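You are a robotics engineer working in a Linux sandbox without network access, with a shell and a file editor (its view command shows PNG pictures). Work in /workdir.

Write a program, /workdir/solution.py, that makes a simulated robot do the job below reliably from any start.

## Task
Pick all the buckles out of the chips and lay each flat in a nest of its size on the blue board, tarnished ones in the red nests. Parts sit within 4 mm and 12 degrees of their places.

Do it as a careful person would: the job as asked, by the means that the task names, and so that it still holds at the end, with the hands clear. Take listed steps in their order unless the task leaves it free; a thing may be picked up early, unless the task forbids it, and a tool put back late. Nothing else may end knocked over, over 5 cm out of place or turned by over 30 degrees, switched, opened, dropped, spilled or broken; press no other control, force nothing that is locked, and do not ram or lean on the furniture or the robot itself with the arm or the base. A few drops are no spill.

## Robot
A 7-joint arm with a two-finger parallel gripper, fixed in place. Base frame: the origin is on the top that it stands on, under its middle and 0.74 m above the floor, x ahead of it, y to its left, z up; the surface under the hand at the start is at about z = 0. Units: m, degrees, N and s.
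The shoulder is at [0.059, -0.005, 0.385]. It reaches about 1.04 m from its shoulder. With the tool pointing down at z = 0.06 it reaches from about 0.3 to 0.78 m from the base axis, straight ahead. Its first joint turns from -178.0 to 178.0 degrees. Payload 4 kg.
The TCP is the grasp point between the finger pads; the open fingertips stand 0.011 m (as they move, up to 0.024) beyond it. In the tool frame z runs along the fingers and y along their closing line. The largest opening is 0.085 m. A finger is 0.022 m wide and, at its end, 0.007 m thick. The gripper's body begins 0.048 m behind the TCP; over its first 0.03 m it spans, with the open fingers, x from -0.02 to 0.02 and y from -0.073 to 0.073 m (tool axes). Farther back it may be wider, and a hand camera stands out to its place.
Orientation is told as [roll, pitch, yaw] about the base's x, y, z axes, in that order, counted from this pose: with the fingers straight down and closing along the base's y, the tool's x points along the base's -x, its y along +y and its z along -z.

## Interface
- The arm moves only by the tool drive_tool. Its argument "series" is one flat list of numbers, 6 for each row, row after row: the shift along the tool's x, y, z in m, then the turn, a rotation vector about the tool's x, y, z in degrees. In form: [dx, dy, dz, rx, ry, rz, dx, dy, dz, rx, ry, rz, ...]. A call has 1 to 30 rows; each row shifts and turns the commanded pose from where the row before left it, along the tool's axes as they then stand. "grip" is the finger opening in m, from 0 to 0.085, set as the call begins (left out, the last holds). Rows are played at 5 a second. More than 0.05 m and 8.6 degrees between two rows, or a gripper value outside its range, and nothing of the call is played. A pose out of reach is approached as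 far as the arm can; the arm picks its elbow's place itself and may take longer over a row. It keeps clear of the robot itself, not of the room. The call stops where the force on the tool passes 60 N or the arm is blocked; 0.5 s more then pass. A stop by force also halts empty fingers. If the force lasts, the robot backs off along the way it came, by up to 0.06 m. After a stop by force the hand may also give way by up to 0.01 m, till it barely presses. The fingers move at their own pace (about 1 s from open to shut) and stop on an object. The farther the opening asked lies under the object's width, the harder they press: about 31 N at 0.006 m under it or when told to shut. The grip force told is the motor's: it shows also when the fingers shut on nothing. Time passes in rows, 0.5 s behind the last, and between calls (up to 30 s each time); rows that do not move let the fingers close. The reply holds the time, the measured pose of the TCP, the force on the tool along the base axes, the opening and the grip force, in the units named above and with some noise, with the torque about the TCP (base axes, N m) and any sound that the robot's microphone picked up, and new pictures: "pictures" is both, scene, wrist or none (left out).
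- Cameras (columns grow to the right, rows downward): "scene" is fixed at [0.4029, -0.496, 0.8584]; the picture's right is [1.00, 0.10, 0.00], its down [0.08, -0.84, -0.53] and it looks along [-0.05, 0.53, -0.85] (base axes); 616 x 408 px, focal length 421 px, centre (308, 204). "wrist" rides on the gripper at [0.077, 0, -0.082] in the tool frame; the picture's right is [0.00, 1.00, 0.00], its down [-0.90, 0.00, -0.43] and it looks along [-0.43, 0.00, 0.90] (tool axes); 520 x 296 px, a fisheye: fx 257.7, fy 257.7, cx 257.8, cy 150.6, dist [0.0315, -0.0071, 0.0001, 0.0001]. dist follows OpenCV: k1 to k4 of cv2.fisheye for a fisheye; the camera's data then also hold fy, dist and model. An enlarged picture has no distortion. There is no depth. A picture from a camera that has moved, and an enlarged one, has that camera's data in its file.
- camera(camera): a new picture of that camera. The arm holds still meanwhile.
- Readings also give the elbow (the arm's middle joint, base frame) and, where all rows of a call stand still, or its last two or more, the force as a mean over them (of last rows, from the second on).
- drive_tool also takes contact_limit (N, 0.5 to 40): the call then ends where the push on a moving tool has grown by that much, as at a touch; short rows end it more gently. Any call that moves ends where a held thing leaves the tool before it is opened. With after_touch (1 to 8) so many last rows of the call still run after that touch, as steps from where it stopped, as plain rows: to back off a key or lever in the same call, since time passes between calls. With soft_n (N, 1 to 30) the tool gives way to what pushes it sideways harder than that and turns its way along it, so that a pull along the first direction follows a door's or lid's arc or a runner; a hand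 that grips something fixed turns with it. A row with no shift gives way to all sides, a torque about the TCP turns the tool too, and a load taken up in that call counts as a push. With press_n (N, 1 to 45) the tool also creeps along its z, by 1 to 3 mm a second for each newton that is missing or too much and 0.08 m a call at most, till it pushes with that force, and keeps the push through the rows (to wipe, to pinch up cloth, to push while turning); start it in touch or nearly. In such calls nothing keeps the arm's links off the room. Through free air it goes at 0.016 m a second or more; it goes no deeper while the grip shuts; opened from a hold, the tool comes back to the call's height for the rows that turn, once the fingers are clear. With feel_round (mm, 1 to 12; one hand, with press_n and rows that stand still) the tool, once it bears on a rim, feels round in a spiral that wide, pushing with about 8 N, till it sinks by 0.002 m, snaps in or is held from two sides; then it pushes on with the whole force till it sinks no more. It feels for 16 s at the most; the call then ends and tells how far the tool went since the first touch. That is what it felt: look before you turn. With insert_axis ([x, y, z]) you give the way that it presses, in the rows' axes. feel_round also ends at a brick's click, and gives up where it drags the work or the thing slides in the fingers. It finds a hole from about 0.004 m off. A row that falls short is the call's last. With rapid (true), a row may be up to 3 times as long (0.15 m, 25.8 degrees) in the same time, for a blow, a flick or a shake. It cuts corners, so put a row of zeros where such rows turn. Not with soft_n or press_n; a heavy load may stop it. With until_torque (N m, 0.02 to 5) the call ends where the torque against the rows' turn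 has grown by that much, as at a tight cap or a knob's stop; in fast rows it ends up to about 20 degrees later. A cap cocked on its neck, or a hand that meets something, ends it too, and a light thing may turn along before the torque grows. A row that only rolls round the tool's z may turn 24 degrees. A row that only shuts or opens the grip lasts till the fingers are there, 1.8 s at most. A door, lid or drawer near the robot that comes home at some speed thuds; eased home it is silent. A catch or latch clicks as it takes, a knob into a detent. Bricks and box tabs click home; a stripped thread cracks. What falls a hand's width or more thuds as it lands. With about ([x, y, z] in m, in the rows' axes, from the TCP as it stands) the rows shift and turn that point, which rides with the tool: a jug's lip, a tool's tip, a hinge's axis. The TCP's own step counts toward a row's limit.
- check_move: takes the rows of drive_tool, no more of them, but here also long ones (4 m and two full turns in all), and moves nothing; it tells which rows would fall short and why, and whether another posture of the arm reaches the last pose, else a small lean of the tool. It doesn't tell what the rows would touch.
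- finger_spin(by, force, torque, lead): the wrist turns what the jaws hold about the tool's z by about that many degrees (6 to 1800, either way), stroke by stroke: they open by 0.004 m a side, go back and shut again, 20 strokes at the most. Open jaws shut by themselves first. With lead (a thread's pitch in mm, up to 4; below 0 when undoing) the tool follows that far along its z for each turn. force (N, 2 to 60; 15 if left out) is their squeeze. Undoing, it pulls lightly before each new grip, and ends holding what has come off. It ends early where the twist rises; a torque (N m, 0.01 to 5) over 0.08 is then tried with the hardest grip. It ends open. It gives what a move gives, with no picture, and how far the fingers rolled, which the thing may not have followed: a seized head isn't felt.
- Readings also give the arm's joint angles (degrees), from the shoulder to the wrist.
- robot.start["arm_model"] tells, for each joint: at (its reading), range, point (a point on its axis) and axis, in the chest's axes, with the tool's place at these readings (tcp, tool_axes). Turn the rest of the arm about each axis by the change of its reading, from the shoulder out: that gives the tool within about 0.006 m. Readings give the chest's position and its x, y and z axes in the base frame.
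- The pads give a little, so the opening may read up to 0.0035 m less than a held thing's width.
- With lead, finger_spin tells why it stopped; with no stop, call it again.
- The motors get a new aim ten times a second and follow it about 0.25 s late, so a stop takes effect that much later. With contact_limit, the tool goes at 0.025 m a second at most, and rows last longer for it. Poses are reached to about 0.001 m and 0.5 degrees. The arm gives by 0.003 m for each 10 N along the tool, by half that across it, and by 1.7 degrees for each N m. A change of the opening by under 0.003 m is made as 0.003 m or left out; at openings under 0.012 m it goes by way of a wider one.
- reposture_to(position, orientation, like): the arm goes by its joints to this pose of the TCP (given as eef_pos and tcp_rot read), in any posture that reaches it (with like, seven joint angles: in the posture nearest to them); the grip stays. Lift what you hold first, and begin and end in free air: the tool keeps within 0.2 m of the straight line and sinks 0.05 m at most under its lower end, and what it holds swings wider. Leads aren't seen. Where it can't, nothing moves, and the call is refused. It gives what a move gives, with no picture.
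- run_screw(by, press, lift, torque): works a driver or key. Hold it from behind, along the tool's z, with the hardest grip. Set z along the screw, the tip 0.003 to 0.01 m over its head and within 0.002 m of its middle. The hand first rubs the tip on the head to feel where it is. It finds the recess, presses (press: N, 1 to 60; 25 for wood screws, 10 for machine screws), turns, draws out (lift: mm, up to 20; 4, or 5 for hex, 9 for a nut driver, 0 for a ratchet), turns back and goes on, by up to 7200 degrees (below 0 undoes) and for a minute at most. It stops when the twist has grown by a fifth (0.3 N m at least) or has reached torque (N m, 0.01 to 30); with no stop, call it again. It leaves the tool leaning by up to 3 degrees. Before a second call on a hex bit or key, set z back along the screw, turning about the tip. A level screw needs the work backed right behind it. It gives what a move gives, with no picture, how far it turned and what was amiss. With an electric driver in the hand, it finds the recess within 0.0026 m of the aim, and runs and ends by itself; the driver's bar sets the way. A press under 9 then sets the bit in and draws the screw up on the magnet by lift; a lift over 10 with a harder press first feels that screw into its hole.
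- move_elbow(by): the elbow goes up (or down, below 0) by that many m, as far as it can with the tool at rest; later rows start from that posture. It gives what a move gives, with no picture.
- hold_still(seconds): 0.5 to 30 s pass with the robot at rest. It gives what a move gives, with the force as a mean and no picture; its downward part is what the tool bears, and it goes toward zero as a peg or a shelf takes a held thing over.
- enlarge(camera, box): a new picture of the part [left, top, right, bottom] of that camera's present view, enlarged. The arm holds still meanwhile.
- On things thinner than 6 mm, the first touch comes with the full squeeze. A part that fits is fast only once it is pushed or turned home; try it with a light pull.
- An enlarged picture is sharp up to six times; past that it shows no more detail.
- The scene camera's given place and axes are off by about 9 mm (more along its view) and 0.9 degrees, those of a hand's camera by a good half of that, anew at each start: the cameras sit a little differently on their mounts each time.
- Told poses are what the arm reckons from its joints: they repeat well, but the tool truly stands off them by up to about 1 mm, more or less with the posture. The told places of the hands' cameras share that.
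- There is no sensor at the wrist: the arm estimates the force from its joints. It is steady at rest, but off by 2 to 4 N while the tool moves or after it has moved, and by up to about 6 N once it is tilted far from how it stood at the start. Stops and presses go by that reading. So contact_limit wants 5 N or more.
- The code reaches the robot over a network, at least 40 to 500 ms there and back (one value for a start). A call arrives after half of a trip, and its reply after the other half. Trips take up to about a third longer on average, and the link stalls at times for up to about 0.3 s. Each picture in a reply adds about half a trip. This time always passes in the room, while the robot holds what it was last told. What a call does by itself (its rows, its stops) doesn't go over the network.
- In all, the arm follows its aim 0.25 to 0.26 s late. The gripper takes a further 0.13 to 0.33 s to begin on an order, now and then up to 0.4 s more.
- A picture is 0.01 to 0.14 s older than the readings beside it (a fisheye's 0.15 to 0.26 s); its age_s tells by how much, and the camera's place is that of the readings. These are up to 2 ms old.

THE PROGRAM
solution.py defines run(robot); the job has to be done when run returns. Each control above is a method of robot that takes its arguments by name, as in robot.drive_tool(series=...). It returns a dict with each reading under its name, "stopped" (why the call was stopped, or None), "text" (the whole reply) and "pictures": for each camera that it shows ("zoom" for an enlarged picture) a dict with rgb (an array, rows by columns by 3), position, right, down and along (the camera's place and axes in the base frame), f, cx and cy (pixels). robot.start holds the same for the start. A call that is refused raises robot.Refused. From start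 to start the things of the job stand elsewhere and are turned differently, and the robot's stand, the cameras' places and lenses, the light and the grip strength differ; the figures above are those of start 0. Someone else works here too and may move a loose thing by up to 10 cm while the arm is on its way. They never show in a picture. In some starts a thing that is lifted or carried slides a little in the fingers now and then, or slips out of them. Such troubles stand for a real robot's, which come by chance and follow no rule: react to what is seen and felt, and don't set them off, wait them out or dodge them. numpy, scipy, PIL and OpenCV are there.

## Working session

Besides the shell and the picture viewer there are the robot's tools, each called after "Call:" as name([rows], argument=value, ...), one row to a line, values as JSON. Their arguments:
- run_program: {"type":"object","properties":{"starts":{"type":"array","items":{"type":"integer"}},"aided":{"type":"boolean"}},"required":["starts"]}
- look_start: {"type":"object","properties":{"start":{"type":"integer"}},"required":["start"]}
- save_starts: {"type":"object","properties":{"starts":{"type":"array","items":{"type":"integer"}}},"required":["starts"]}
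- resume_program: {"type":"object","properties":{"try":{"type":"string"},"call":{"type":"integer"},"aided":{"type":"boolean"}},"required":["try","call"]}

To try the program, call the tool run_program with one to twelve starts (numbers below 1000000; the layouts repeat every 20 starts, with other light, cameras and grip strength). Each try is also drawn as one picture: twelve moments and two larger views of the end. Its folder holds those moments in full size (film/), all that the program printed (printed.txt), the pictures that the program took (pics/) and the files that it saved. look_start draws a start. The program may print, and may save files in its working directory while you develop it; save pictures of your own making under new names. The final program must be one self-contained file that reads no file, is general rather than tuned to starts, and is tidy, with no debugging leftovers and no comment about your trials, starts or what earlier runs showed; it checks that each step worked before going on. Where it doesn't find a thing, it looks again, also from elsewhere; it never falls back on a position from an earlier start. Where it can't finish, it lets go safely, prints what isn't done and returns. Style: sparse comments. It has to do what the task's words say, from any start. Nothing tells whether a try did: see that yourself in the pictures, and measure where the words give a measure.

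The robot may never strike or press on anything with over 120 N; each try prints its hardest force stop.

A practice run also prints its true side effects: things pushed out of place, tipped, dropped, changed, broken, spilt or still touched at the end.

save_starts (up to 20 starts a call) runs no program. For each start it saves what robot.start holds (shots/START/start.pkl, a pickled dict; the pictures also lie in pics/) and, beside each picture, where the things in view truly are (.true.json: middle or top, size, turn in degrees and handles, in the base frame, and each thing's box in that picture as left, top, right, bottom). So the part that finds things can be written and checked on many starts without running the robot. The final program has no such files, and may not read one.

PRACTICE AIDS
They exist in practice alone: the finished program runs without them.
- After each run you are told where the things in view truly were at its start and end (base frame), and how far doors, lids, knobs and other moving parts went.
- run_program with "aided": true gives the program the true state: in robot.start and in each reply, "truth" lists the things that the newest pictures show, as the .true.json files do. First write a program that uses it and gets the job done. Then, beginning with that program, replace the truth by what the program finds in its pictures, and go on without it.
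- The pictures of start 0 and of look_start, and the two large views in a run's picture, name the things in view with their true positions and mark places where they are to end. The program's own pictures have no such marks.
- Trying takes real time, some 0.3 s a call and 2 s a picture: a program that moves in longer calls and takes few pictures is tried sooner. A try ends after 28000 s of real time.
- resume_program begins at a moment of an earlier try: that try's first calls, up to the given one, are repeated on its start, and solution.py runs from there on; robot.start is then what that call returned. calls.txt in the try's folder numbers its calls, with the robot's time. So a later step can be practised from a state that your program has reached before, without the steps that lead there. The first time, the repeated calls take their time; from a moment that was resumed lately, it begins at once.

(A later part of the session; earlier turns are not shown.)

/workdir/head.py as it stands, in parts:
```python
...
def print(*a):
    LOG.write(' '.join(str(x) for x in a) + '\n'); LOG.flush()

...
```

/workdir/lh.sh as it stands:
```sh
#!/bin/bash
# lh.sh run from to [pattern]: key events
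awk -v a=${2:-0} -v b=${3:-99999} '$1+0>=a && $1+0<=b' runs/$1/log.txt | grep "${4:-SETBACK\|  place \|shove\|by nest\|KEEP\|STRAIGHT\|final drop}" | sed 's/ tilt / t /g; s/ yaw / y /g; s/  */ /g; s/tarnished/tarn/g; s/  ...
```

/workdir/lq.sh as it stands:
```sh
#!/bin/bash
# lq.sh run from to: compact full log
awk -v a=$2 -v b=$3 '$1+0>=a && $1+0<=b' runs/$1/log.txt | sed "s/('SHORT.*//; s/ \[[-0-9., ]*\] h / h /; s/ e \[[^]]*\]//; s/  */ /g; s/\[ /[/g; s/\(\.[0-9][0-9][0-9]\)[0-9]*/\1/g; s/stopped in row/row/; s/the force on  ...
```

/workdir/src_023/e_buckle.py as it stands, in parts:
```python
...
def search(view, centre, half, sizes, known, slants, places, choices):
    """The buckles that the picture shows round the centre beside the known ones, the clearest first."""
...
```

View /workdir/runs/023_start206/film.png

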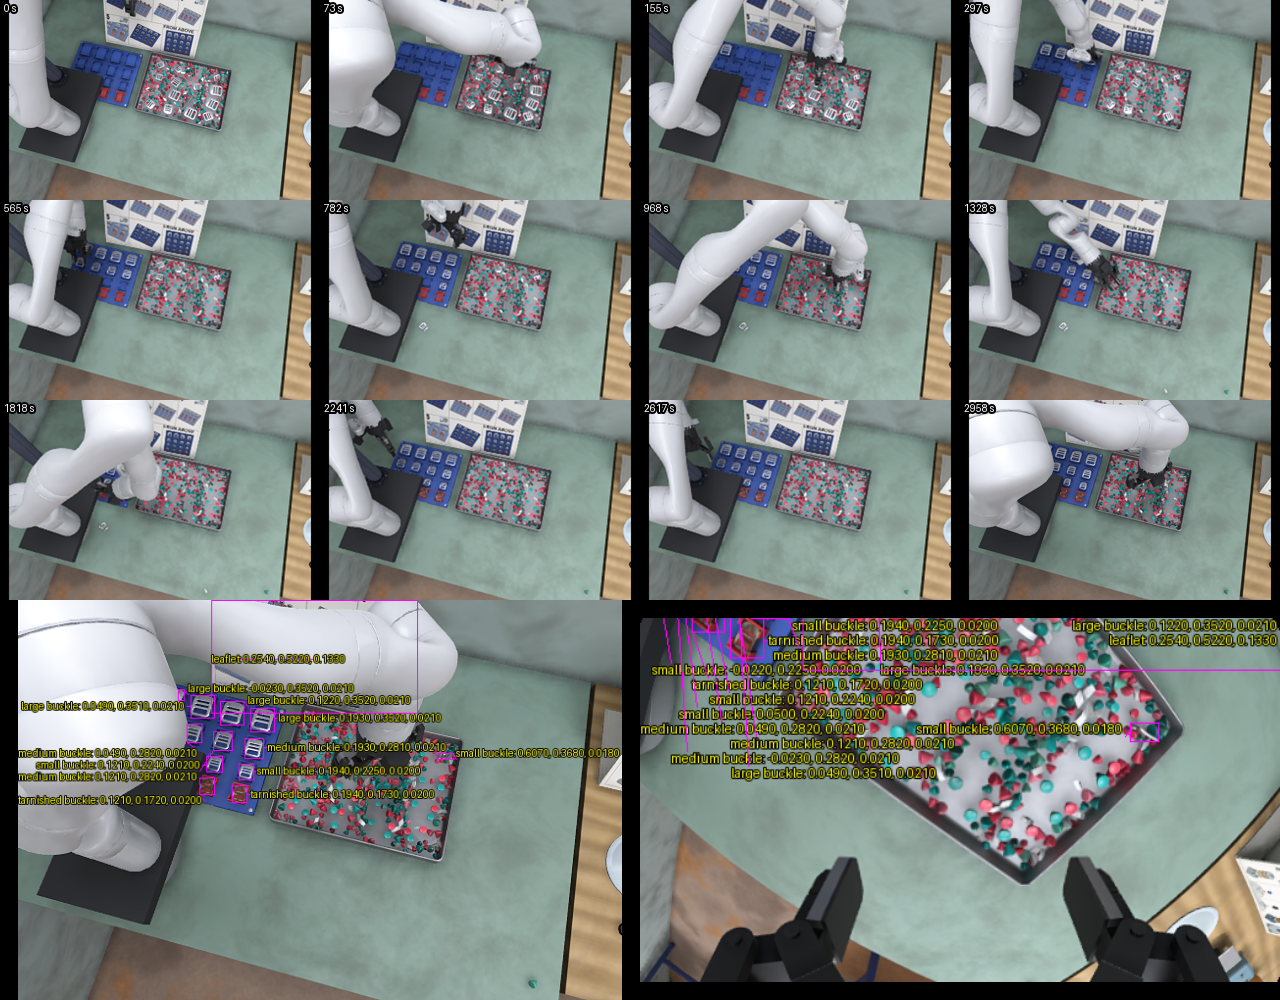

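```bash
cd /workdir && grep -n "elbow" runs/023_start206/log.txt | awk '{print $1,$2,$(NF-1)}' | sed -n '1,200p' | awk '$NF>900 && $NF<1400' | tr '\n' ';'; echo; W=170 ./lh.sh 023_start206 925 1400 'HANDLE\|SETBACK\|closed\|grip <\|soft\|shed\|seen\|held\|option' | head -50
```

```text
676:1223 elbow 1031.8;679:1228 elbow 1036.3;744:1345 elbow 1129.4;799:1446 elbow 1214.7;839:1509 elbow 1265.5;
 968 HANDLE <small [409.6 361.5 16] y -125.3 t 2.5 s 0.79> open 7
 991 seen <small [409.5 361.4 17.4] y -125.1 t 3.0 s 0.89> 0.89 | true smal [409 362 17] y -125.0 t 0
 992 option 2.4 risk 0.12 of 1017
 997 grip <grip h 90 lean -2 along 2.1 sink 2.0 bite 3.7 span 17.9> for None
1012 closed 28.1 of 28.0 high 0.8 24.8
1014 soft lift [-0.5 0.2 -0.8] None
1021 shed 62 -2
1026 held <small [409 340.4 50.4] y -127.2 t 62.3 s 0.52 c 0.03> was 0.29 change [0.2 -0.4 0.9] [2.1 3.3 0.1] | true smal [408 341 50] y -128.0 t 62
1041 HANDLE <small [415.7 35.5 2] y 180.0 t 0.0 s 0.89> open 7
1045 seen <small [416.8 36 1.9] y -179.9 t 0.9 s 0.90> 0.9 | true smal [416 37 2] y -180.0 t 0
1059 grip <grip h 90 lean 50 along -2.1 sink 2.0 bite 2.5 span 5.0> for [-108 -42]
1071 closed 28.1 of 28.0 high 0.5 24.5
1090 held <small [-22.6 226.2 32] y -0.3 t 0.2 s 0.86> was 0.34 change [0.3 -0.7 1.1] [0.3 0.1 -0.4] | true smal [-23 226 31] y 0.0 t 0
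1100 HANDLE <small [-22.8 223.1 20] y 0.1 t 0.0 s 0.89> open 7
1117 seen <small [-22.1 223.5 20] y -0.7 t 0.6 s 0.91 b -0.07> guessed 0.9 | true smal [-23 224 20] y 0.0 t 0
1117 HANDLE <small [507.1 300.3 14.8] y 101.1 t 1.9 s 0.69 c 0.10> open 6
1125 seen <small [497.2 297.4 15.7] y 96.7 t 34.7 s 0.69 c 0.12> 0.69 | true smal [497 298 15] y 97.0 t 33
1126 option 1.0 risk 0.0 of 1366
1129 grip <grip h 90 lean -35 along -8.2 sink 4.5 bite 3.9 span 9.5> for None
1144 closed 28.1 of 28.0 high -0.7 25.3
1148 soft lift [-0.2 0.6 0] None
1154 shed 62 -35
1159 held <small [505.1 295.8 46.6] y 101.2 t 119.0 s 0.62> was 0.01 change [-2.2 4.5 -7.5] [-22.6 1.5 4.2] | true smal [499 297 50] y 97.0 t 105
1175 HANDLE <small [555.8 -4.3 2] y 30.0 t 0.0 s 0.69 c 0.12> open 6
1180 seen <small [560.5 -9.4 1.8] y 25.1 t 0.5 s 0.92> 0.92 | true smal [560 -9 2] y 25.0 t 0
1191 grip <grip h 90 lean 40 along 2.1 sink 2.0 bite 2.4 span 5.0> for [-36 -42]
1203 closed 28.1 of 28.0 high 0.7 24.2
1234 held <small [50.5 233.2 39.2] y 0.4 t 0.9 s 0.89> was 0.67 change [0.4 0.3 0.2] [-0.7 0.2 0.1] | true smal [50 233 39] y 0.0 t 0
1246 HANDLE <small [49.4 223.2 20] y 0.1 t 0.0 s 0.87> open 6
1261 seen <small [50.6 223.6 20] y -0.2 t 0.6 s 0.90 b -0.07> guessed 0.9 | true smal [50 224 20] y 0.0 t 0
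1261 HANDLE <small [587.4 365 12.9] y -50.6 t 34.0 s 0.62 c 0.17> open 5
1269 seen <small [591.6 360.3 10] y -57.3 t 22.3 s 0.44 c 0.25> 0.44 | true smal [591 361 11] y -58.0 t 24
1276 seen <small [591.5 360.6 10.8] y -57.3 t 25.5 s 0.48 c 0.25> 0.48 | true smal [591 361 11] y -58.0 t 24
1276 option 8.0 risk 0.0 of 641
1282 grip <grip ROUGH h 225 lean 0 along 3.3 sink 7.2 bite 3.3 span 6.7> for None
1298 closed 36.0 of 36.5 high 0.9 22.5
1299 at [0.588 0.365 0.029] [-0.5, 0.3, 167.7] h 133 q [31 70 -8 59 9 51 -52] F [-0.7, 2.7, 2.0] w 0.026 1.3 e [0 0 0] row 2: the held thing left the tool; the commanded 
1299 soft lift [0.5 4.8 -17.9] row 2: the held thing left the tool; the commanded pose is now the measured one
1300 SETBACK the buckle has slipped out
1309 HANDLE <small [605.6 359.1 16.9] y -117.6 t 31.0 s 0.40 c 0.05> open 5
1315 seen <small [605.8 358.6 12.7] y -120.5 t 30.8 s 0.38 c 0.07> 0.38 | true smal [605 360 15] y 57.0 t 147
1323 seen <small [605.6 358.5 13.4] y -121.2 t 30.8 s 0.50 c 0.06> 0.5 | true smal [605 360 15] y 57.0 t 147
1324 option 7.2 risk 0.0 of 96
1332 grip <grip ROUGH h 90 lean 0 along -6.6 sink 9.3 bite 3.6 span 13.4> for None
1340 closed 33.3 of 25.6 high 5.6 0.8
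1341 SETBACK the fingers missed
1345 HANDLE <small [482.4 238.2 13.4] y 149.6 t 29.8 s 0.37 c 0.15 b -0.03> open 5
1350 seen <small [482.4 239.1 14.8] y 149.7 t 35.8 s 0.59 c 0.13> 0.59 | true smal [482 240 15] y 145.0 t 37
1357 seen <small [482.4 239.2 15.8] y 149.8 t 36.7 s 0.60 c 0.11> 0.6 | true smal [482 240 15] y 145.0 t 37
1358 option 4.7 risk 0.0 of 1095
```

```bash
cd /workdir && W=150 ./lh.sh 023_start206 1358 1600 'HANDLE\|SETBACK\|closed\|grip <\|soft\|shed\|held' | head -50;  W=120 ./lq.sh 023_start206 1282 1300 | cut -c1-100; W=120 ./lq.sh 023_start206 1495 1536 | grep -v "seen\|HANDLE\|option\|again"| cut -c1-100
```

```text
1368 grip <grip h 0 lean -35 along -6.2 sink 4.5 bite 2.8 span 6.7> for None
1384 closed 32.7 of 33.2 high 0.0 25.2
1386 soft lift [-0.6 0.6 -0.7] None
1391 shed 62 -35
1396 held <small [478.1 230.8 49.5] y 153.0 t 97.2 s 0.71 c 0.08 b -0.05> was 0.35 change [0.7 0.4 0.1] [0.3 0.7 -0.4] | true smal [479 231 49] y -23.
1412 HANDLE <small [625.8 -4.2 2] y 45.0 t 0.0 s 0.60 c 0.11> open 5
1425 grip <grip h 90 lean 40 along 2.1 sink 2.0 bite 2.4 span 5.0> for [36 -42]
1437 closed 28.1 of 28.0 high -0.2 24.4
1453 held <small [121.3 233.2 39.1] y 0.2 t 1.0 s 0.93> was 0.82 change [0.4 0.2 0.1] [0.6 0.9 0.2] | true smal [121 234 39] y 0.0 t 0
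1464 HANDLE <small [121.6 223.2 20] y 0.1 t 0.0 s 0.87> open 5
1469 HANDLE <tarn [321.5 240.2 16.8] y -121.6 t 15.1 s 0.40 c 0.14 b 0.10> open 4
1474 seen <tarn [320 239.7 16.4] y -114.6 t 3.2 s 0.75 b 0.11> 0.75 | true tarn [320 240 16] y -114.0 t 4
1486 grip <grip h 90 lean 3 along 2.1 sink 2.0 bite 3.5 span 20.2> for None
1489 again <tarn [320 240 16.7] y -114.3 t 3.2 s 0.77 b 0.11>
1504 closed 18.5 of 28.0 high 3.1 3.1
1506 SETBACK the fingers missed
1509 HANDLE <small [605.6 358.5 13.4] y -121.2 t 30.8 s 0.50 c 0.06> open 4
1518 grip <grip ROUGH h 90 lean 0 along -13.2 sink 8.3 bite 2.7 span 11.2> for None
1534 closed 13.2 of 25.3 high 0.5 0.2
1535 SETBACK the fingers missed
1537 HANDLE <tarn [320 239.7 16.4] y -114.6 t 3.2 s 0.75 b 0.11> open 4
1543 seen <tarn [321.9 244.2 16.2] y -116.0 t 2.6 s 0.65 b 0.11> 0.65 | true tarn [321 244 16] y -116.0 t 4
1546 grip <grip h 90 lean 18 along -6.2 sink 2.0 bite 3.3 span 8.4> for None
1549 again <tarn [322 244.2 16.6] y -116.0 t 3.0 s 0.73 b 0.11>
1560 closed 28.1 of 28.0 high -0.2 25.8
1562 soft lift [-0.2 0.1 0.4] None
1567 shed -45 17
1572 held <tarn [345.6 244.4 49.8] y -116.7 t 66.2 s 0.64 b 0.09> was 0.32 change [-0.2 -0.6 0.4] [3.7 -0.7 -0.4] | true tarn [346 244 50] y -116.0 t 
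1576 grips for tarn [36 -94] [(6.1, <grip h 0 lean 35 along 4.1 sink 2.0 bite 1.3 span 1.7>)]
1578 grips for tarn [108 -94] [(1.9, <grip h 90 lean 35 along 0.0 sink 2.0 bite 2.5 span 5.0>)]
1597 HANDLE <tarn [555.8 -4.3 2] y 150.0 t 0.0 s 0.65 b 0.11> open 4
1282 at [0.588 0.360 0.061] h 133 F [-0.5, -0.3, 1.3] w 0.067 0.1 
1282 grip <grip ROUGH h 225 lean 0 along 3.3 sink 7.2 bite 3.3 span 6.7> for None
1285 again <small [591. 360.3 10.4] yaw -57.5 tilt 24.0 s 0.40 c 0.30 b -0.00>
1286 at [0.588 0.360 0.062 ] h 133 F [-0.5, -0.4, 1.2] w 0.043 0.0 
1288 at [0.587 0.360 0.047] h 133 F [-1.1, 0.0, 2.2] w 0.043 0.1 
1290 at [0.587 0.360 0.047] h 133 F [-1.3, -0.2, 1.0] w 0.043 0.0 
1291 at [0.587 0.361 0.045] h 134 F [-1.4, -0.5, 1.1] w 0.043 0.0 
1293 at [0.587 0.360 0.027] h 133 F [-2.2, 0.8, 2.0] w 0.043 0.1 
1295 at [0.587 0.360 0.027] h 133 F [-2.2, 1.1, 2.0] w 0.039 0.1 
1296 at [0.587 0.360 0.027] h 133 F [-2.3, 1.6, 2.3] w 0.036 0.4 
1298 at [0.588 0.361 0.027] h 133 F [-1.9, 2.1, 3.6] w 0.036 22.5 
1298 closed 36.0 of 36.5 high 0.9 22.5
1299 at [0.588 0.365 0.029 ] h 133 F [-0.7, 2.7, 2.0] w 0.026 1.3 row 2: the held thing left the too
1299 soft lift [0.5 4.8 -17.9] row 2: the held thing left the tool; the commanded pose is now the me
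1300 at [0.587 0.359 0.062] h 133 F [-2.6, -0.5, 1.0] w 0.029 0.2 the buckle has slipped out 
1300 SETBACK the buckle has slipped out
1497 at [0.320 0.238 0.04 ] h 293 F [-0.7, 0.1, 2.2] w 0.034 0.0 
1499 at [0.320 0.238 0.039] h 293 F [0.2, -0.2, 2.5] w 0.03 0.1 
1501 at [0.320 0.238 0.040] h 293 F [0.0, -0.4, 3.7] w 0.027 0.9 
1504 at [0.320 0.238 0.041] h 293 F [-1.8, -1.9, 8.2] w 0.018 3.1 
1504 closed 18.5 of 28.0 high 3.1 3.1
1506 at [0.320 0.238 0.042 ] h 293 F [-0.7, -0.5, 0.8] w 0.034 0.0 
1506 SETBACK the fingers missed
1507 at [0.320 0.238 0.071 ] h 293 F [0.8, 0.9, 0.7] w 0.034 0.0 
1509 elbow 0.034 to 0.005 [32 45 -13 126 47 12 68] 1265.5 None
1512 at [0.636 0.317 0.063] h 284 F [0.0, -0.7, 1.5] w 0.084 0.1 
1518 at [0.595 0.366 0.064] h 309 F [-0.9, 0.0, 2.3] w 0.056 0.0 
1518 grip <grip ROUGH h 90 lean 0 along -13.2 sink 8.3 bite 2.7 span 11.2> for None
1522 at [0.595 0.366 0.064] h 309 F [-1.0, -0.1, 2.4] w 0.030 0.1 
1523 at [0.595 0.367 0.049] h 309 F [-2.1, -0.9, 2.0] w 0.030 0.1 
1524 at [0.595 0.367 0.049] h 309 F [-1.5, -0.5, 1.6] w 0.030 0.1 
1526 at [0.595 0.367 0.051 ] h 309 F [-0.8, -0.1, 0.8] w 0.030 0.0 
1528 at [0.595 0.366 0.030] h 309 F [0.1, 1.1, 2.6] w 0.030 0.0 
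1530 at [0.595 0.366 0.030] h 308 F [0.0, 1.6, 3.2] w 0.024 0.3 
1532 at [0.595 0.366 0.030] h 308 F [-2.3, 1.1, 2.2] w 0.019 0.0 
1534 at [0.596 0.365 0.030] h 308 F [0.4, 1.3, -0.2] w 0.013 0.2 
1534 closed 13.2 of 25.3 high 0.5 0.2
1535 at [0.595 0.366 0.03 ] h 308 F [-2.8, 1.2, -1.2] w 0.031 0.0 
1535 SETBACK the fingers missed
```

```bash
cd /workdir && cat > shots.py <<'E'
import sys,glob,re
for run in sys.argv[1:]:
  for d in sorted(glob.glob(f'runs/{run}_start*')):
    try: L=open(d+'/log.txt').read().splitlines()
    except: continue
    out=[]
    for i,l in enumerate(L):
        m=re.search(r'closed ([\d.]+) of ([\d.]+) high ([-\d.]+) ([\d.]+)',l)
        if not m: continue
        g=[x for x in L[max(0,i-25):i] if 'grip <' in x]; rough='R' if g and 'ROUGH' in g[-1] else 's'
        prev=[re.search(r' w ([\d.]+) ([\d.]+)',x) for x in L[i-4:i]]; prev=[(round(float(p[1])*1000),float(p[2])) for p in prev if p]
        w,W,f=float(m[1]),float(m[2]),float(m[4])
        lost=any('left the tool' in x or 'slipped out' in x for x in L[i+1:i+4])
        if (lost and f>5) or (w<W-4 and len(prev)>1 and max(p[1] for p in prev[:-1])>1.5): out.append(f"t{l.split()[0]} {rough} {'LOST' if lost else 'pop'} {W} {prev[-3:]}")
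    if out: print(d[5:], *out, sep='\n   ')
E
python3 shots.py 020 021 022 023 | cut -c1-100
```

```text
022_start100
   t663 R pop 33.1 [(27, 2.0), (19, 5.0), (14, 5.6)]
   t798 s LOST 28.0 [(31, 0.0), (28, 1.9), (28, 26.4)]
   t1898 s LOST 37.8 [(40, 0.0), (37, 0.1), (37, 26.9)]
   t1934 s LOST 37.8 [(40, 0.0), (37, 0.4), (37, 25.4)]
   t2097 s LOST 37.8 [(40, 0.1), (37, 0.7), (37, 25.5)]
   t2135 s LOST 37.8 [(40, 0.0), (37, 0.0), (37, 26.8)]
022_start101
   t365 s LOST 28.0 [(30, 0.1), (28, 1.4), (28, 34.6)]
   t2253 s LOST 34.9 [(37, 0.0), (35, 2.8), (35, 35.8)]
   t2626 s LOST 34.9 [(38, 0.0), (35, 3.8), (35, 35.1)]
   t2700 s LOST 34.9 [(37, 0.1), (35, 2.4), (35, 33.9)]
022_start102
   t1785 s LOST 28.0 [(30, 0.0), (28, 1.4), (28, 16.5)]
   t2551 s LOST 28.0 [(30, 0.0), (28, 2.4), (28, 16.9)]
022_start103
   t1146 s LOST 28.0 [(30, 0.2), (28, 1.5), (28, 22.7)]
   t1877 s LOST 28.0 [(31, 0.1), (28, 2.8), (28, 21.6)]
022_start104
   t1588 s LOST 28.0 [(31, 0.0), (28, 3.1), (28, 32.9)]
   t2416 s LOST 34.9 [(37, 0.1), (35, 1.7), (35, 33.1)]
   t2610 s LOST 34.9 [(37, 0.0), (35, 6.1), (35, 34.2)]
   t3328 s LOST 34.9 [(38, 0.0), (35, 2.7), (35, 33.8)]
   t3395 s LOST 34.9 [(37, 0.0), (35, 2.8), (35, 33.1)]
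022_start106
   t1488 s LOST 28.0 [(31, 0.1), (28, 3.6), (28, 37.5)]
   t1558 s LOST 28.0 [(31, 0.1), (28, 2.9), (28, 37.1)]
   t1765 s pop 28.0 [(31, 0.2), (28, 3.6), (20, 0.1)]
   t1801 R pop 36.6 [(30, 2.6), (24, 5.9), (19, 7.2)]
022_start109
   t548 R pop 33.0 [(26, 0.3), (19, 0.0), (12, 0.0)]
   t3073 R pop 35.3 [(26, 0.9), (20, 0.0), (13, 1.3)]
   t3274 R LOST 47.1 [(50, 0.2), (48, 4.7), (48, 32.0)]
022_start110
   t325 s pop 28.0 [(30, 0.1), (28, 1.8), (21, 0.1)]
   t1140 s LOST 28.0 [(30, 0.0), (28, 1.7), (28, 17.0)]
   t3090 R pop 37.5 [(32, 1.3), (24, 2.1), (19, 9.2)]
022_start113
   t2201 R LOST 44.7 [(47, 0.0), (43, 28.6), (43, 20.8)]
   t2240 R LOST 34.5 [(28, 0.0), (22, 3.5), (21, 22.4)]
022_start116
   t373 s LOST 28.0 [(30, 0.8), (28, 2.7), (28, 12.3)]
   t1102 s LOST 28.0 [(31, 0.0), (28, 2.5), (28, 12.2)]
   t2764 s LOST 41.5 [(44, 0.1), (41, 2.1), (41, 12.1)]
   t3062 s LOST 34.9 [(37, 0.1), (35, 1.3), (35, 11.2)]
   t3156 s LOST 34.9 [(37, 0.2), (35, 1.4), (35, 13.2)]
022_start117
   t1712 R pop 29.8 [(24, 2.6), (18, 4.0), (15, 9.6)]
023_start201
   t420 s LOST 34.9 [(37, 0.0), (35, 2.3), (35, 22.0)]
   t786 s LOST 28.0 [(30, 0.0), (28, 1.9), (28, 19.0)]
   t877 s LOST 28.0 [(30, 0.0), (28, 0.9), (28, 18.6)]
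   t1704 R pop 37.4 [(30, 2.6), (27, 8.9), (21, 3.7)]
   t2134 R pop 37.7 [(32, 3.1), (26, 0.0), (19, 0.4)]
023_start204
   t1308 R pop 37.7 [(31, 3.5), (23, 1.0), (13, 0.1)]
   t2013 s LOST 28.0 [(30, 0.0), (28, 1.1), (28, 23.0)]
023_start206
   t908 s LOST 28.0 [(30, 0.0), (28, 2.1), (28, 24.7)]
   t1298 R LOST 36.5 [(39, 0.1), (36, 0.4), (36, 22.5)]
   t2077 R LOST 37.3 [(32, 5.1), (31, 14.4), (28, 13.3)]
   t2449 s pop 28.0 [(31, 1.5), (28, 1.8), (21, 1.5)]
023_start209
   t1915 s LOST 37.8 [(40, 0.1), (37, 0.0), (37, 15.9)]
023_start210
   t1187 s pop 28.0 [(30, 0.1), (28, 1.8), (21, 0.2)]
023_start217
   t847 s pop 28.0 [(30, 0.1), (28, 1.9), (20, 0.1)]
   t1159 s LOST 28.0 [(30, 0.1), (28, 2.8), (28, 21.7)]
   t1347 s pop 33.2 [(36, 1.1), (33, 1.7), (26, 0.7)]
   t1802 R LOST 35.8 [(38, 0.3), (36, 0.8), (35, 21.8)]
   t1889 R pop 36.1 [(30, 3.8), (23, 0.7), (17, 4.1)]
   t2062 s pop 33.2 [(37, 1.5), (34, 3.0), (28, 5.4)]
```

```bash
cd /workdir && wc -l src/* && cat src/a_geometry.py src/b_robot.py 2>/dev/null | head -400; ls src
```

```text
   137 src/a_geometry.py
   143 src/b_robot.py
   179 src/c_view.py
   286 src/d_kit.py
   299 src/e_buckle.py
   281 src/f_arm.py
   245 src/g_grip.py
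   699 src/h_job.py
  2269 total
"""Picks the buckles out of the chips and lays each in a nest of its size on the blue board."""
import contextlib
import copy
import itertools

import cv2
import numpy as np
from scipy import fft
from scipy.optimize import least_squares
from scipy.spatial.transform import Rotation

MM = 0.001
UP = np.array([0.0, 0.0, 1.0])
DOWN = np.diag([-1.0, 1.0, -1.0])


# ---------------------------------------------------------------- geometry

def turn(vector):
    return cv2.Rodrigues(np.asarray(vector, float))[0]


def turn_vector(R):
    return Rotation.from_matrix(R).as_rotvec()


def about(axis, degrees):
    return turn(np.eye(3)['xyz'.index(axis)] * np.radians(degrees))


def unit(v):
    return v / (np.linalg.norm(v, axis=-1, keepdims=True) + 1e-12)


def bearing(v):
    return np.degrees(np.arctan2(v[1], v[0]))


def wrap(degrees):
    return (degrees + 180) % 360 - 180


def apart(a, b):
    return np.hypot(a[0] - b[0], a[1] - b[1])


def swing(a, b):
    """The rotation vector of the shortest turn from direction a to direction b."""
    axis = np.cross(a, b)
    return unit(axis) * np.arctan2(np.linalg.norm(axis), a @ b)


def aimed(heading, lean=0.0):
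    """Tool axes with the camera looking along the heading and the wrist leaning that way."""
    return about('z', heading) @ DOWN @ about('y', lean)


class Pose:
    def __init__(self, p=(0, 0, 0), R=np.eye(3)):
        self.p, self.R = np.array(p, float), R

    def __matmul__(self, other):
        return Pose(self(other.p), self.R @ other.R)

    def __call__(self, points):
        return np.asarray(points) @ self.R.T + self.p

    def local(self, points):
        return (np.asarray(points) - self.p) @ self.R

    def inverse(self):
        return Pose(-self.p @ self.R, self.R.T)

    def shifted(self, by):
        return Pose(self.p + by, self.R)

    def at_height(self, z):
        return Pose((self.p[0], self.p[1], z), self.R)

    def nudged(self, by):
        return self @ Pose(by[:3], turn(by[3:6]))

    @property
    def yaw(self):
        return bearing((turn(swing(self.R[:, 2], UP)) @ self.R)[:, 0])

    @property
    def tilt(self):
        return np.degrees(np.arccos(np.clip(self.R[2, 2], -1, 1)))


def box(xs, ys, zs):
    return np.sort([xs, ys, zs], axis=1).T


def box_gap(points, corners):
    d = np.maximum(corners[0] - points, points - corners[1])
    return np.linalg.norm(np.maximum(d, 0), axis=-1) + np.minimum(d.max(-1), 0)


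def box_points(corners, step):
    axes = [np.linspace(a, b, 2 + int((b - a) / step)) for a, b in corners.T]
    grid = np.stack(np.meshgrid(*axes), -1).reshape(-1, 3)
    return grid[box_gap(grid, corners) > -1e-9]


def hidden(eye, points, boxes):
    """Which of the points lie behind one of the boxes."""
    slope = 1 / (eye - points + 1e-12)
    result = np.zeros(len(points), bool)
    for low, high in boxes:
        a, b = (low + 0.15 * MM - points) * slope, (high - 0.15 * MM - points) * slope
        enter, leave = np.minimum(a, b).max(1), np.maximum(a, b).min(1)
        result |= (leave > enter) & (leave > 0) & (enter < 1)
    return result


def rounded(half_width, y0, y1, r0, r1, step):
    """Points round a rounded rectangle, with their outward normals."""
    corners = [(half_width - r1, y1 - r1, r1), (r1 - half_width, y1 - r1, r1),
               (r0 - half_width, y0 + r0, r0), (half_width - r0, y0 + r0, r0)]
    points, normals = [], []
    for i, (x, y, r) in enumerate(corners):
        count = max(1, round(r * np.pi / 2 / step))
        for angle in (i + (np.arange(count) + 0.5) / count) * np.pi / 2:
            normals.append(np.array([np.cos(angle), np.sin(angle)]))
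            points.append((x, y) + r * normals[-1])
        normal = np.array([np.cos((i + 1) * np.pi / 2), np.sin((i + 1) * np.pi / 2)])
        x2, y2, r2 = corners[(i + 1) % 4]
        a, b = (x, y) + r * normal, (x2, y2) + r2 * normal
        count = round(np.linalg.norm(b - a) / step)
        for share in (np.arange(count) + 0.5) / max(count, 1):
            normals.append(normal)
            points.append(a + share * (b - a))
    return np.array(points), np.array(normals)


# ---------------------------------------------------------------- the robot's own shape

SHOULDER = np.array([0.06, 0.0, 0.385])
UPPER_ARM, FOREARM, WRIST_TO_TCP = 0.421, 0.314, 0.31
BASE_PLATE = box((-0.08, 0.12), (-0.13, 0.22), (0.0685, 0.10))
BASE_POSTS = [((0.0, 0.0), 0.115, 0.0, 0.07), ((0.06, 0.0), 0.06, 0.1, 0.45),
              ((-0.058, 0.175), 0.034, 0.1, 1.2), ((-0.058, 0.175), 0.045, 0.1, 0.108)]
CAMERA = Pose((0.0768, 0.0, -0.0814), about('y', -25.5) @ about('z', 90))
WIDE_OPEN = 0.085
PAD = 0.011


def fingertip(opening):
    """How far the fingertips stand beyond the TCP."""
    return 0.011 + 0.05715 * (np.sqrt(1 - (opening / 0.1143 - 0.0924) ** 2) - 0.759)


def hand_boxes(opening):
    tip, inner, links = fingertip(opening), opening / 2, 0.052 + opening / 4
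    boxes = [box((-PAD, PAD), (s * inner, s * (inner + 0.0075)), (tip - 0.038, tip)) for s in (-1, 1)]
    boxes += [box((-0.0135, 0.0135), (s * inner, s * (inner + 0.02)), (-0.04, tip - 0.036)) for s in (-1, 1)]
    return boxes + [box((-0.0175, 0.0175), (-links, links), (-0.057, -0.036)),
                    box((-0.0195, 0.0195), (-links, links), (-0.10, -0.057)),
                    box((-0.035, 0.035), (-0.035, 0.035), (-0.16, -0.10)),
                    box((0.058, 0.096), (-0.016, 0.016), (-0.10, -0.066)),
                    box((0.03, 0.08), (-0.05, 0.05), (-0.165, -0.14)),
                    box((-0.052, -0.033), (-0.017, 0.017), (-0.117, -0.08))]


class Hand:
    """The hand and wrist as points with radii, in the tool frame."""
    shapes = {}

    def __init__(self, opening):
        boxes = hand_boxes(opening)
        self.fingers = np.vstack([box_points(b, 0.004) for b in boxes[:2]])
        ends = np.vstack([box_points(b, 1.5 * MM) for b in boxes[:2]])
        self.tips = ends[ends[:, 2] > fingertip(opening) - 0.013]
        self.soles = ends[ends[:, 2] > fingertip(opening) - 1e-6][::3]
        body = np.vstack([box_points(b, 0.008) for b in boxes[2:]])
        wrist = [(0, 0, z) for z in np.arange(-0.19, -0.33, -0.02)]
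        self.body = np.vstack([body, wrist])
        self.radii = np.r_[np.zeros(len(body)), np.full(len(wrist), 0.048)]

    @classmethod
    def at(cls, opening):
        key = round(opening / MM)
        if key not in cls.shapes:
            cls.shapes[key] = cls(key * MM)
        return cls.shapes[key]


def wrist_of(tool):
    return tool.p - WRIST_TO_TCP * tool.R[:, 2]


def high_elbow(tool):
    """The highest place of the elbow, from the shoulder."""
    arm = wrist_of(tool) - SHOULDER
    span = np.linalg.norm(arm)
    along = min((UPPER_ARM ** 2 - FOREARM ** 2 + span ** 2) / (2 * span), UPPER_ARM)
    return unit(arm) * along + unit(UP - arm * arm[2] / span ** 2) * np.sqrt(UPPER_ARM ** 2 - along ** 2)


def elbow_lead(tool):
    """How far the high elbow stands out toward the wrist; with little of that it swings aside."""
    return high_elbow(tool)[:2] @ unit((wrist_of(tool) - SHOULDER)[:2])


def within_reach(tool):
    """Whether the arm gets there without folding its wrist too far or tipping back over its shoulder."""
    arm = wrist_of(tool) - SHOULDER
    return (0.256 < np.linalg.norm(arm) < 0.715 and np.hypot(*arm[:2]) > 0.17 and elbow_lead(tool) > 0.06
            and unit(arm - high_elbow(tool)) @ tool.R[:, 2] > np.cos(np.radians(108)))


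def base_gap(points):
    gap = box_gap(points, BASE_PLATE)
    for centre, radius, bottom, top in BASE_POSTS:
        beside = np.linalg.norm(points[:, :2] - centre, axis=1) - radius
        gap = np.minimum(gap, np.maximum.reduce([beside, bottom - points[:, 2], points[:, 2] - top]))
    return gap


def lean_and_heading(R):
    lean = swing(-UP, R[:, 2])
    return lean, bearing(-(turn(-lean) @ R)[:, 0])


def azimuth(tool):
    return bearing(wrist_of(tool) - SHOULDER)


def winding(tool):
    """The hand's heading against the arm's; the last joint ends where it passes 0 or 360."""
    return (lean_and_heading(tool.R)[1] - azimuth(tool)) % 360


def between(a, b, step, degrees, twist=None):
    """Evenly spaced poses from a to b, the heading changing by twist on the way."""
    (lean_a, heading_a), (lean_b, heading_b) = lean_and_heading(a.R), lean_and_heading(b.R)
    if twist is None:
        twist = wrap(heading_b - heading_a)
    angle = np.hypot(twist, np.degrees(np.linalg.norm(lean_b - lean_a))) * 1.05
    count = max(1, int(np.ceil(max(np.linalg.norm(b.p - a.p) / step, angle / degrees))))
    return [Pose(a.p + s * (b.p - a.p), turn(lean_a + s * (lean_b - lean_a)) @ aimed(heading_a + s * twist))
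            for s in np.arange(1, count + 1) / count]


def way_between(a, b, step=0.035, degrees=8):
    """The poses from one stop to another, each given as a pose and its winding."""
    return between(a[0], b[0], step, degrees, b[1] - a[1] + wrap(azimuth(b[0]) - azimuth(a[0])))


def stops_between(a, b, count, spread, random):
    """Stops drawn round the way from a to b, the smallest detours first."""
    leans, stops = [lean_and_heading(stop[0].R)[0] for stop in (a, b)], []
    for share in random.uniform(-0.3, 1.3, count):
        along, leaning, wound = np.clip(share + random.normal(0, (0, 0.3, 0.3)), 0, 1)
        place = a[0].p + along * (b[0].p - a[0].p) + spread * (random.normal(size=3) + 0.7 * UP)
        lean = turn((leans[0] + leaning * (leans[1] - leans[0])) * min(random.uniform(0, 1.5), 1))
        wound = a[1] + wound * (b[1] - a[1])
        stops.append((Pose(place, lean @ aimed(wound + azimuth(Pose(place, lean @ DOWN)))), wound))
    return sorted(stops, key=lambda stop: effort(a, stop) + effort(stop, b))


def effort(a, b):
    return np.linalg.norm(np.r_[a[0].p - b[0].p, 0.3 * (a[0].R[:, 2] - b[0].R[:, 2]), (a[1] - b[1]) / 500])


def short_steps(a, b):
    """Poses up to b, none farther from the one before than a row may go."""
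    step = a.inverse() @ b
    by = np.r_[step.p, turn_vector(step.R)]
    count = 1 + int(max(np.linalg.norm(by[:3]) / 0.049, np.degrees(np.linalg.norm(by[3:])) / 8.5))
    return [a.nudged(by * (i + 1) / count) for i in range(count)]


def rows_along(start, path):
    steps = [a.inverse() @ b for a, b in zip([start] + path, path)]
    return [[float(x) for x in np.r_[s.p, np.degrees(turn_vector(s.R))]] for s in steps]


a_geometry.py
b_robot.py
c_view.py
d_kit.py
e_buckle.py
f_arm.py
g_grip.py
h_job.py
```

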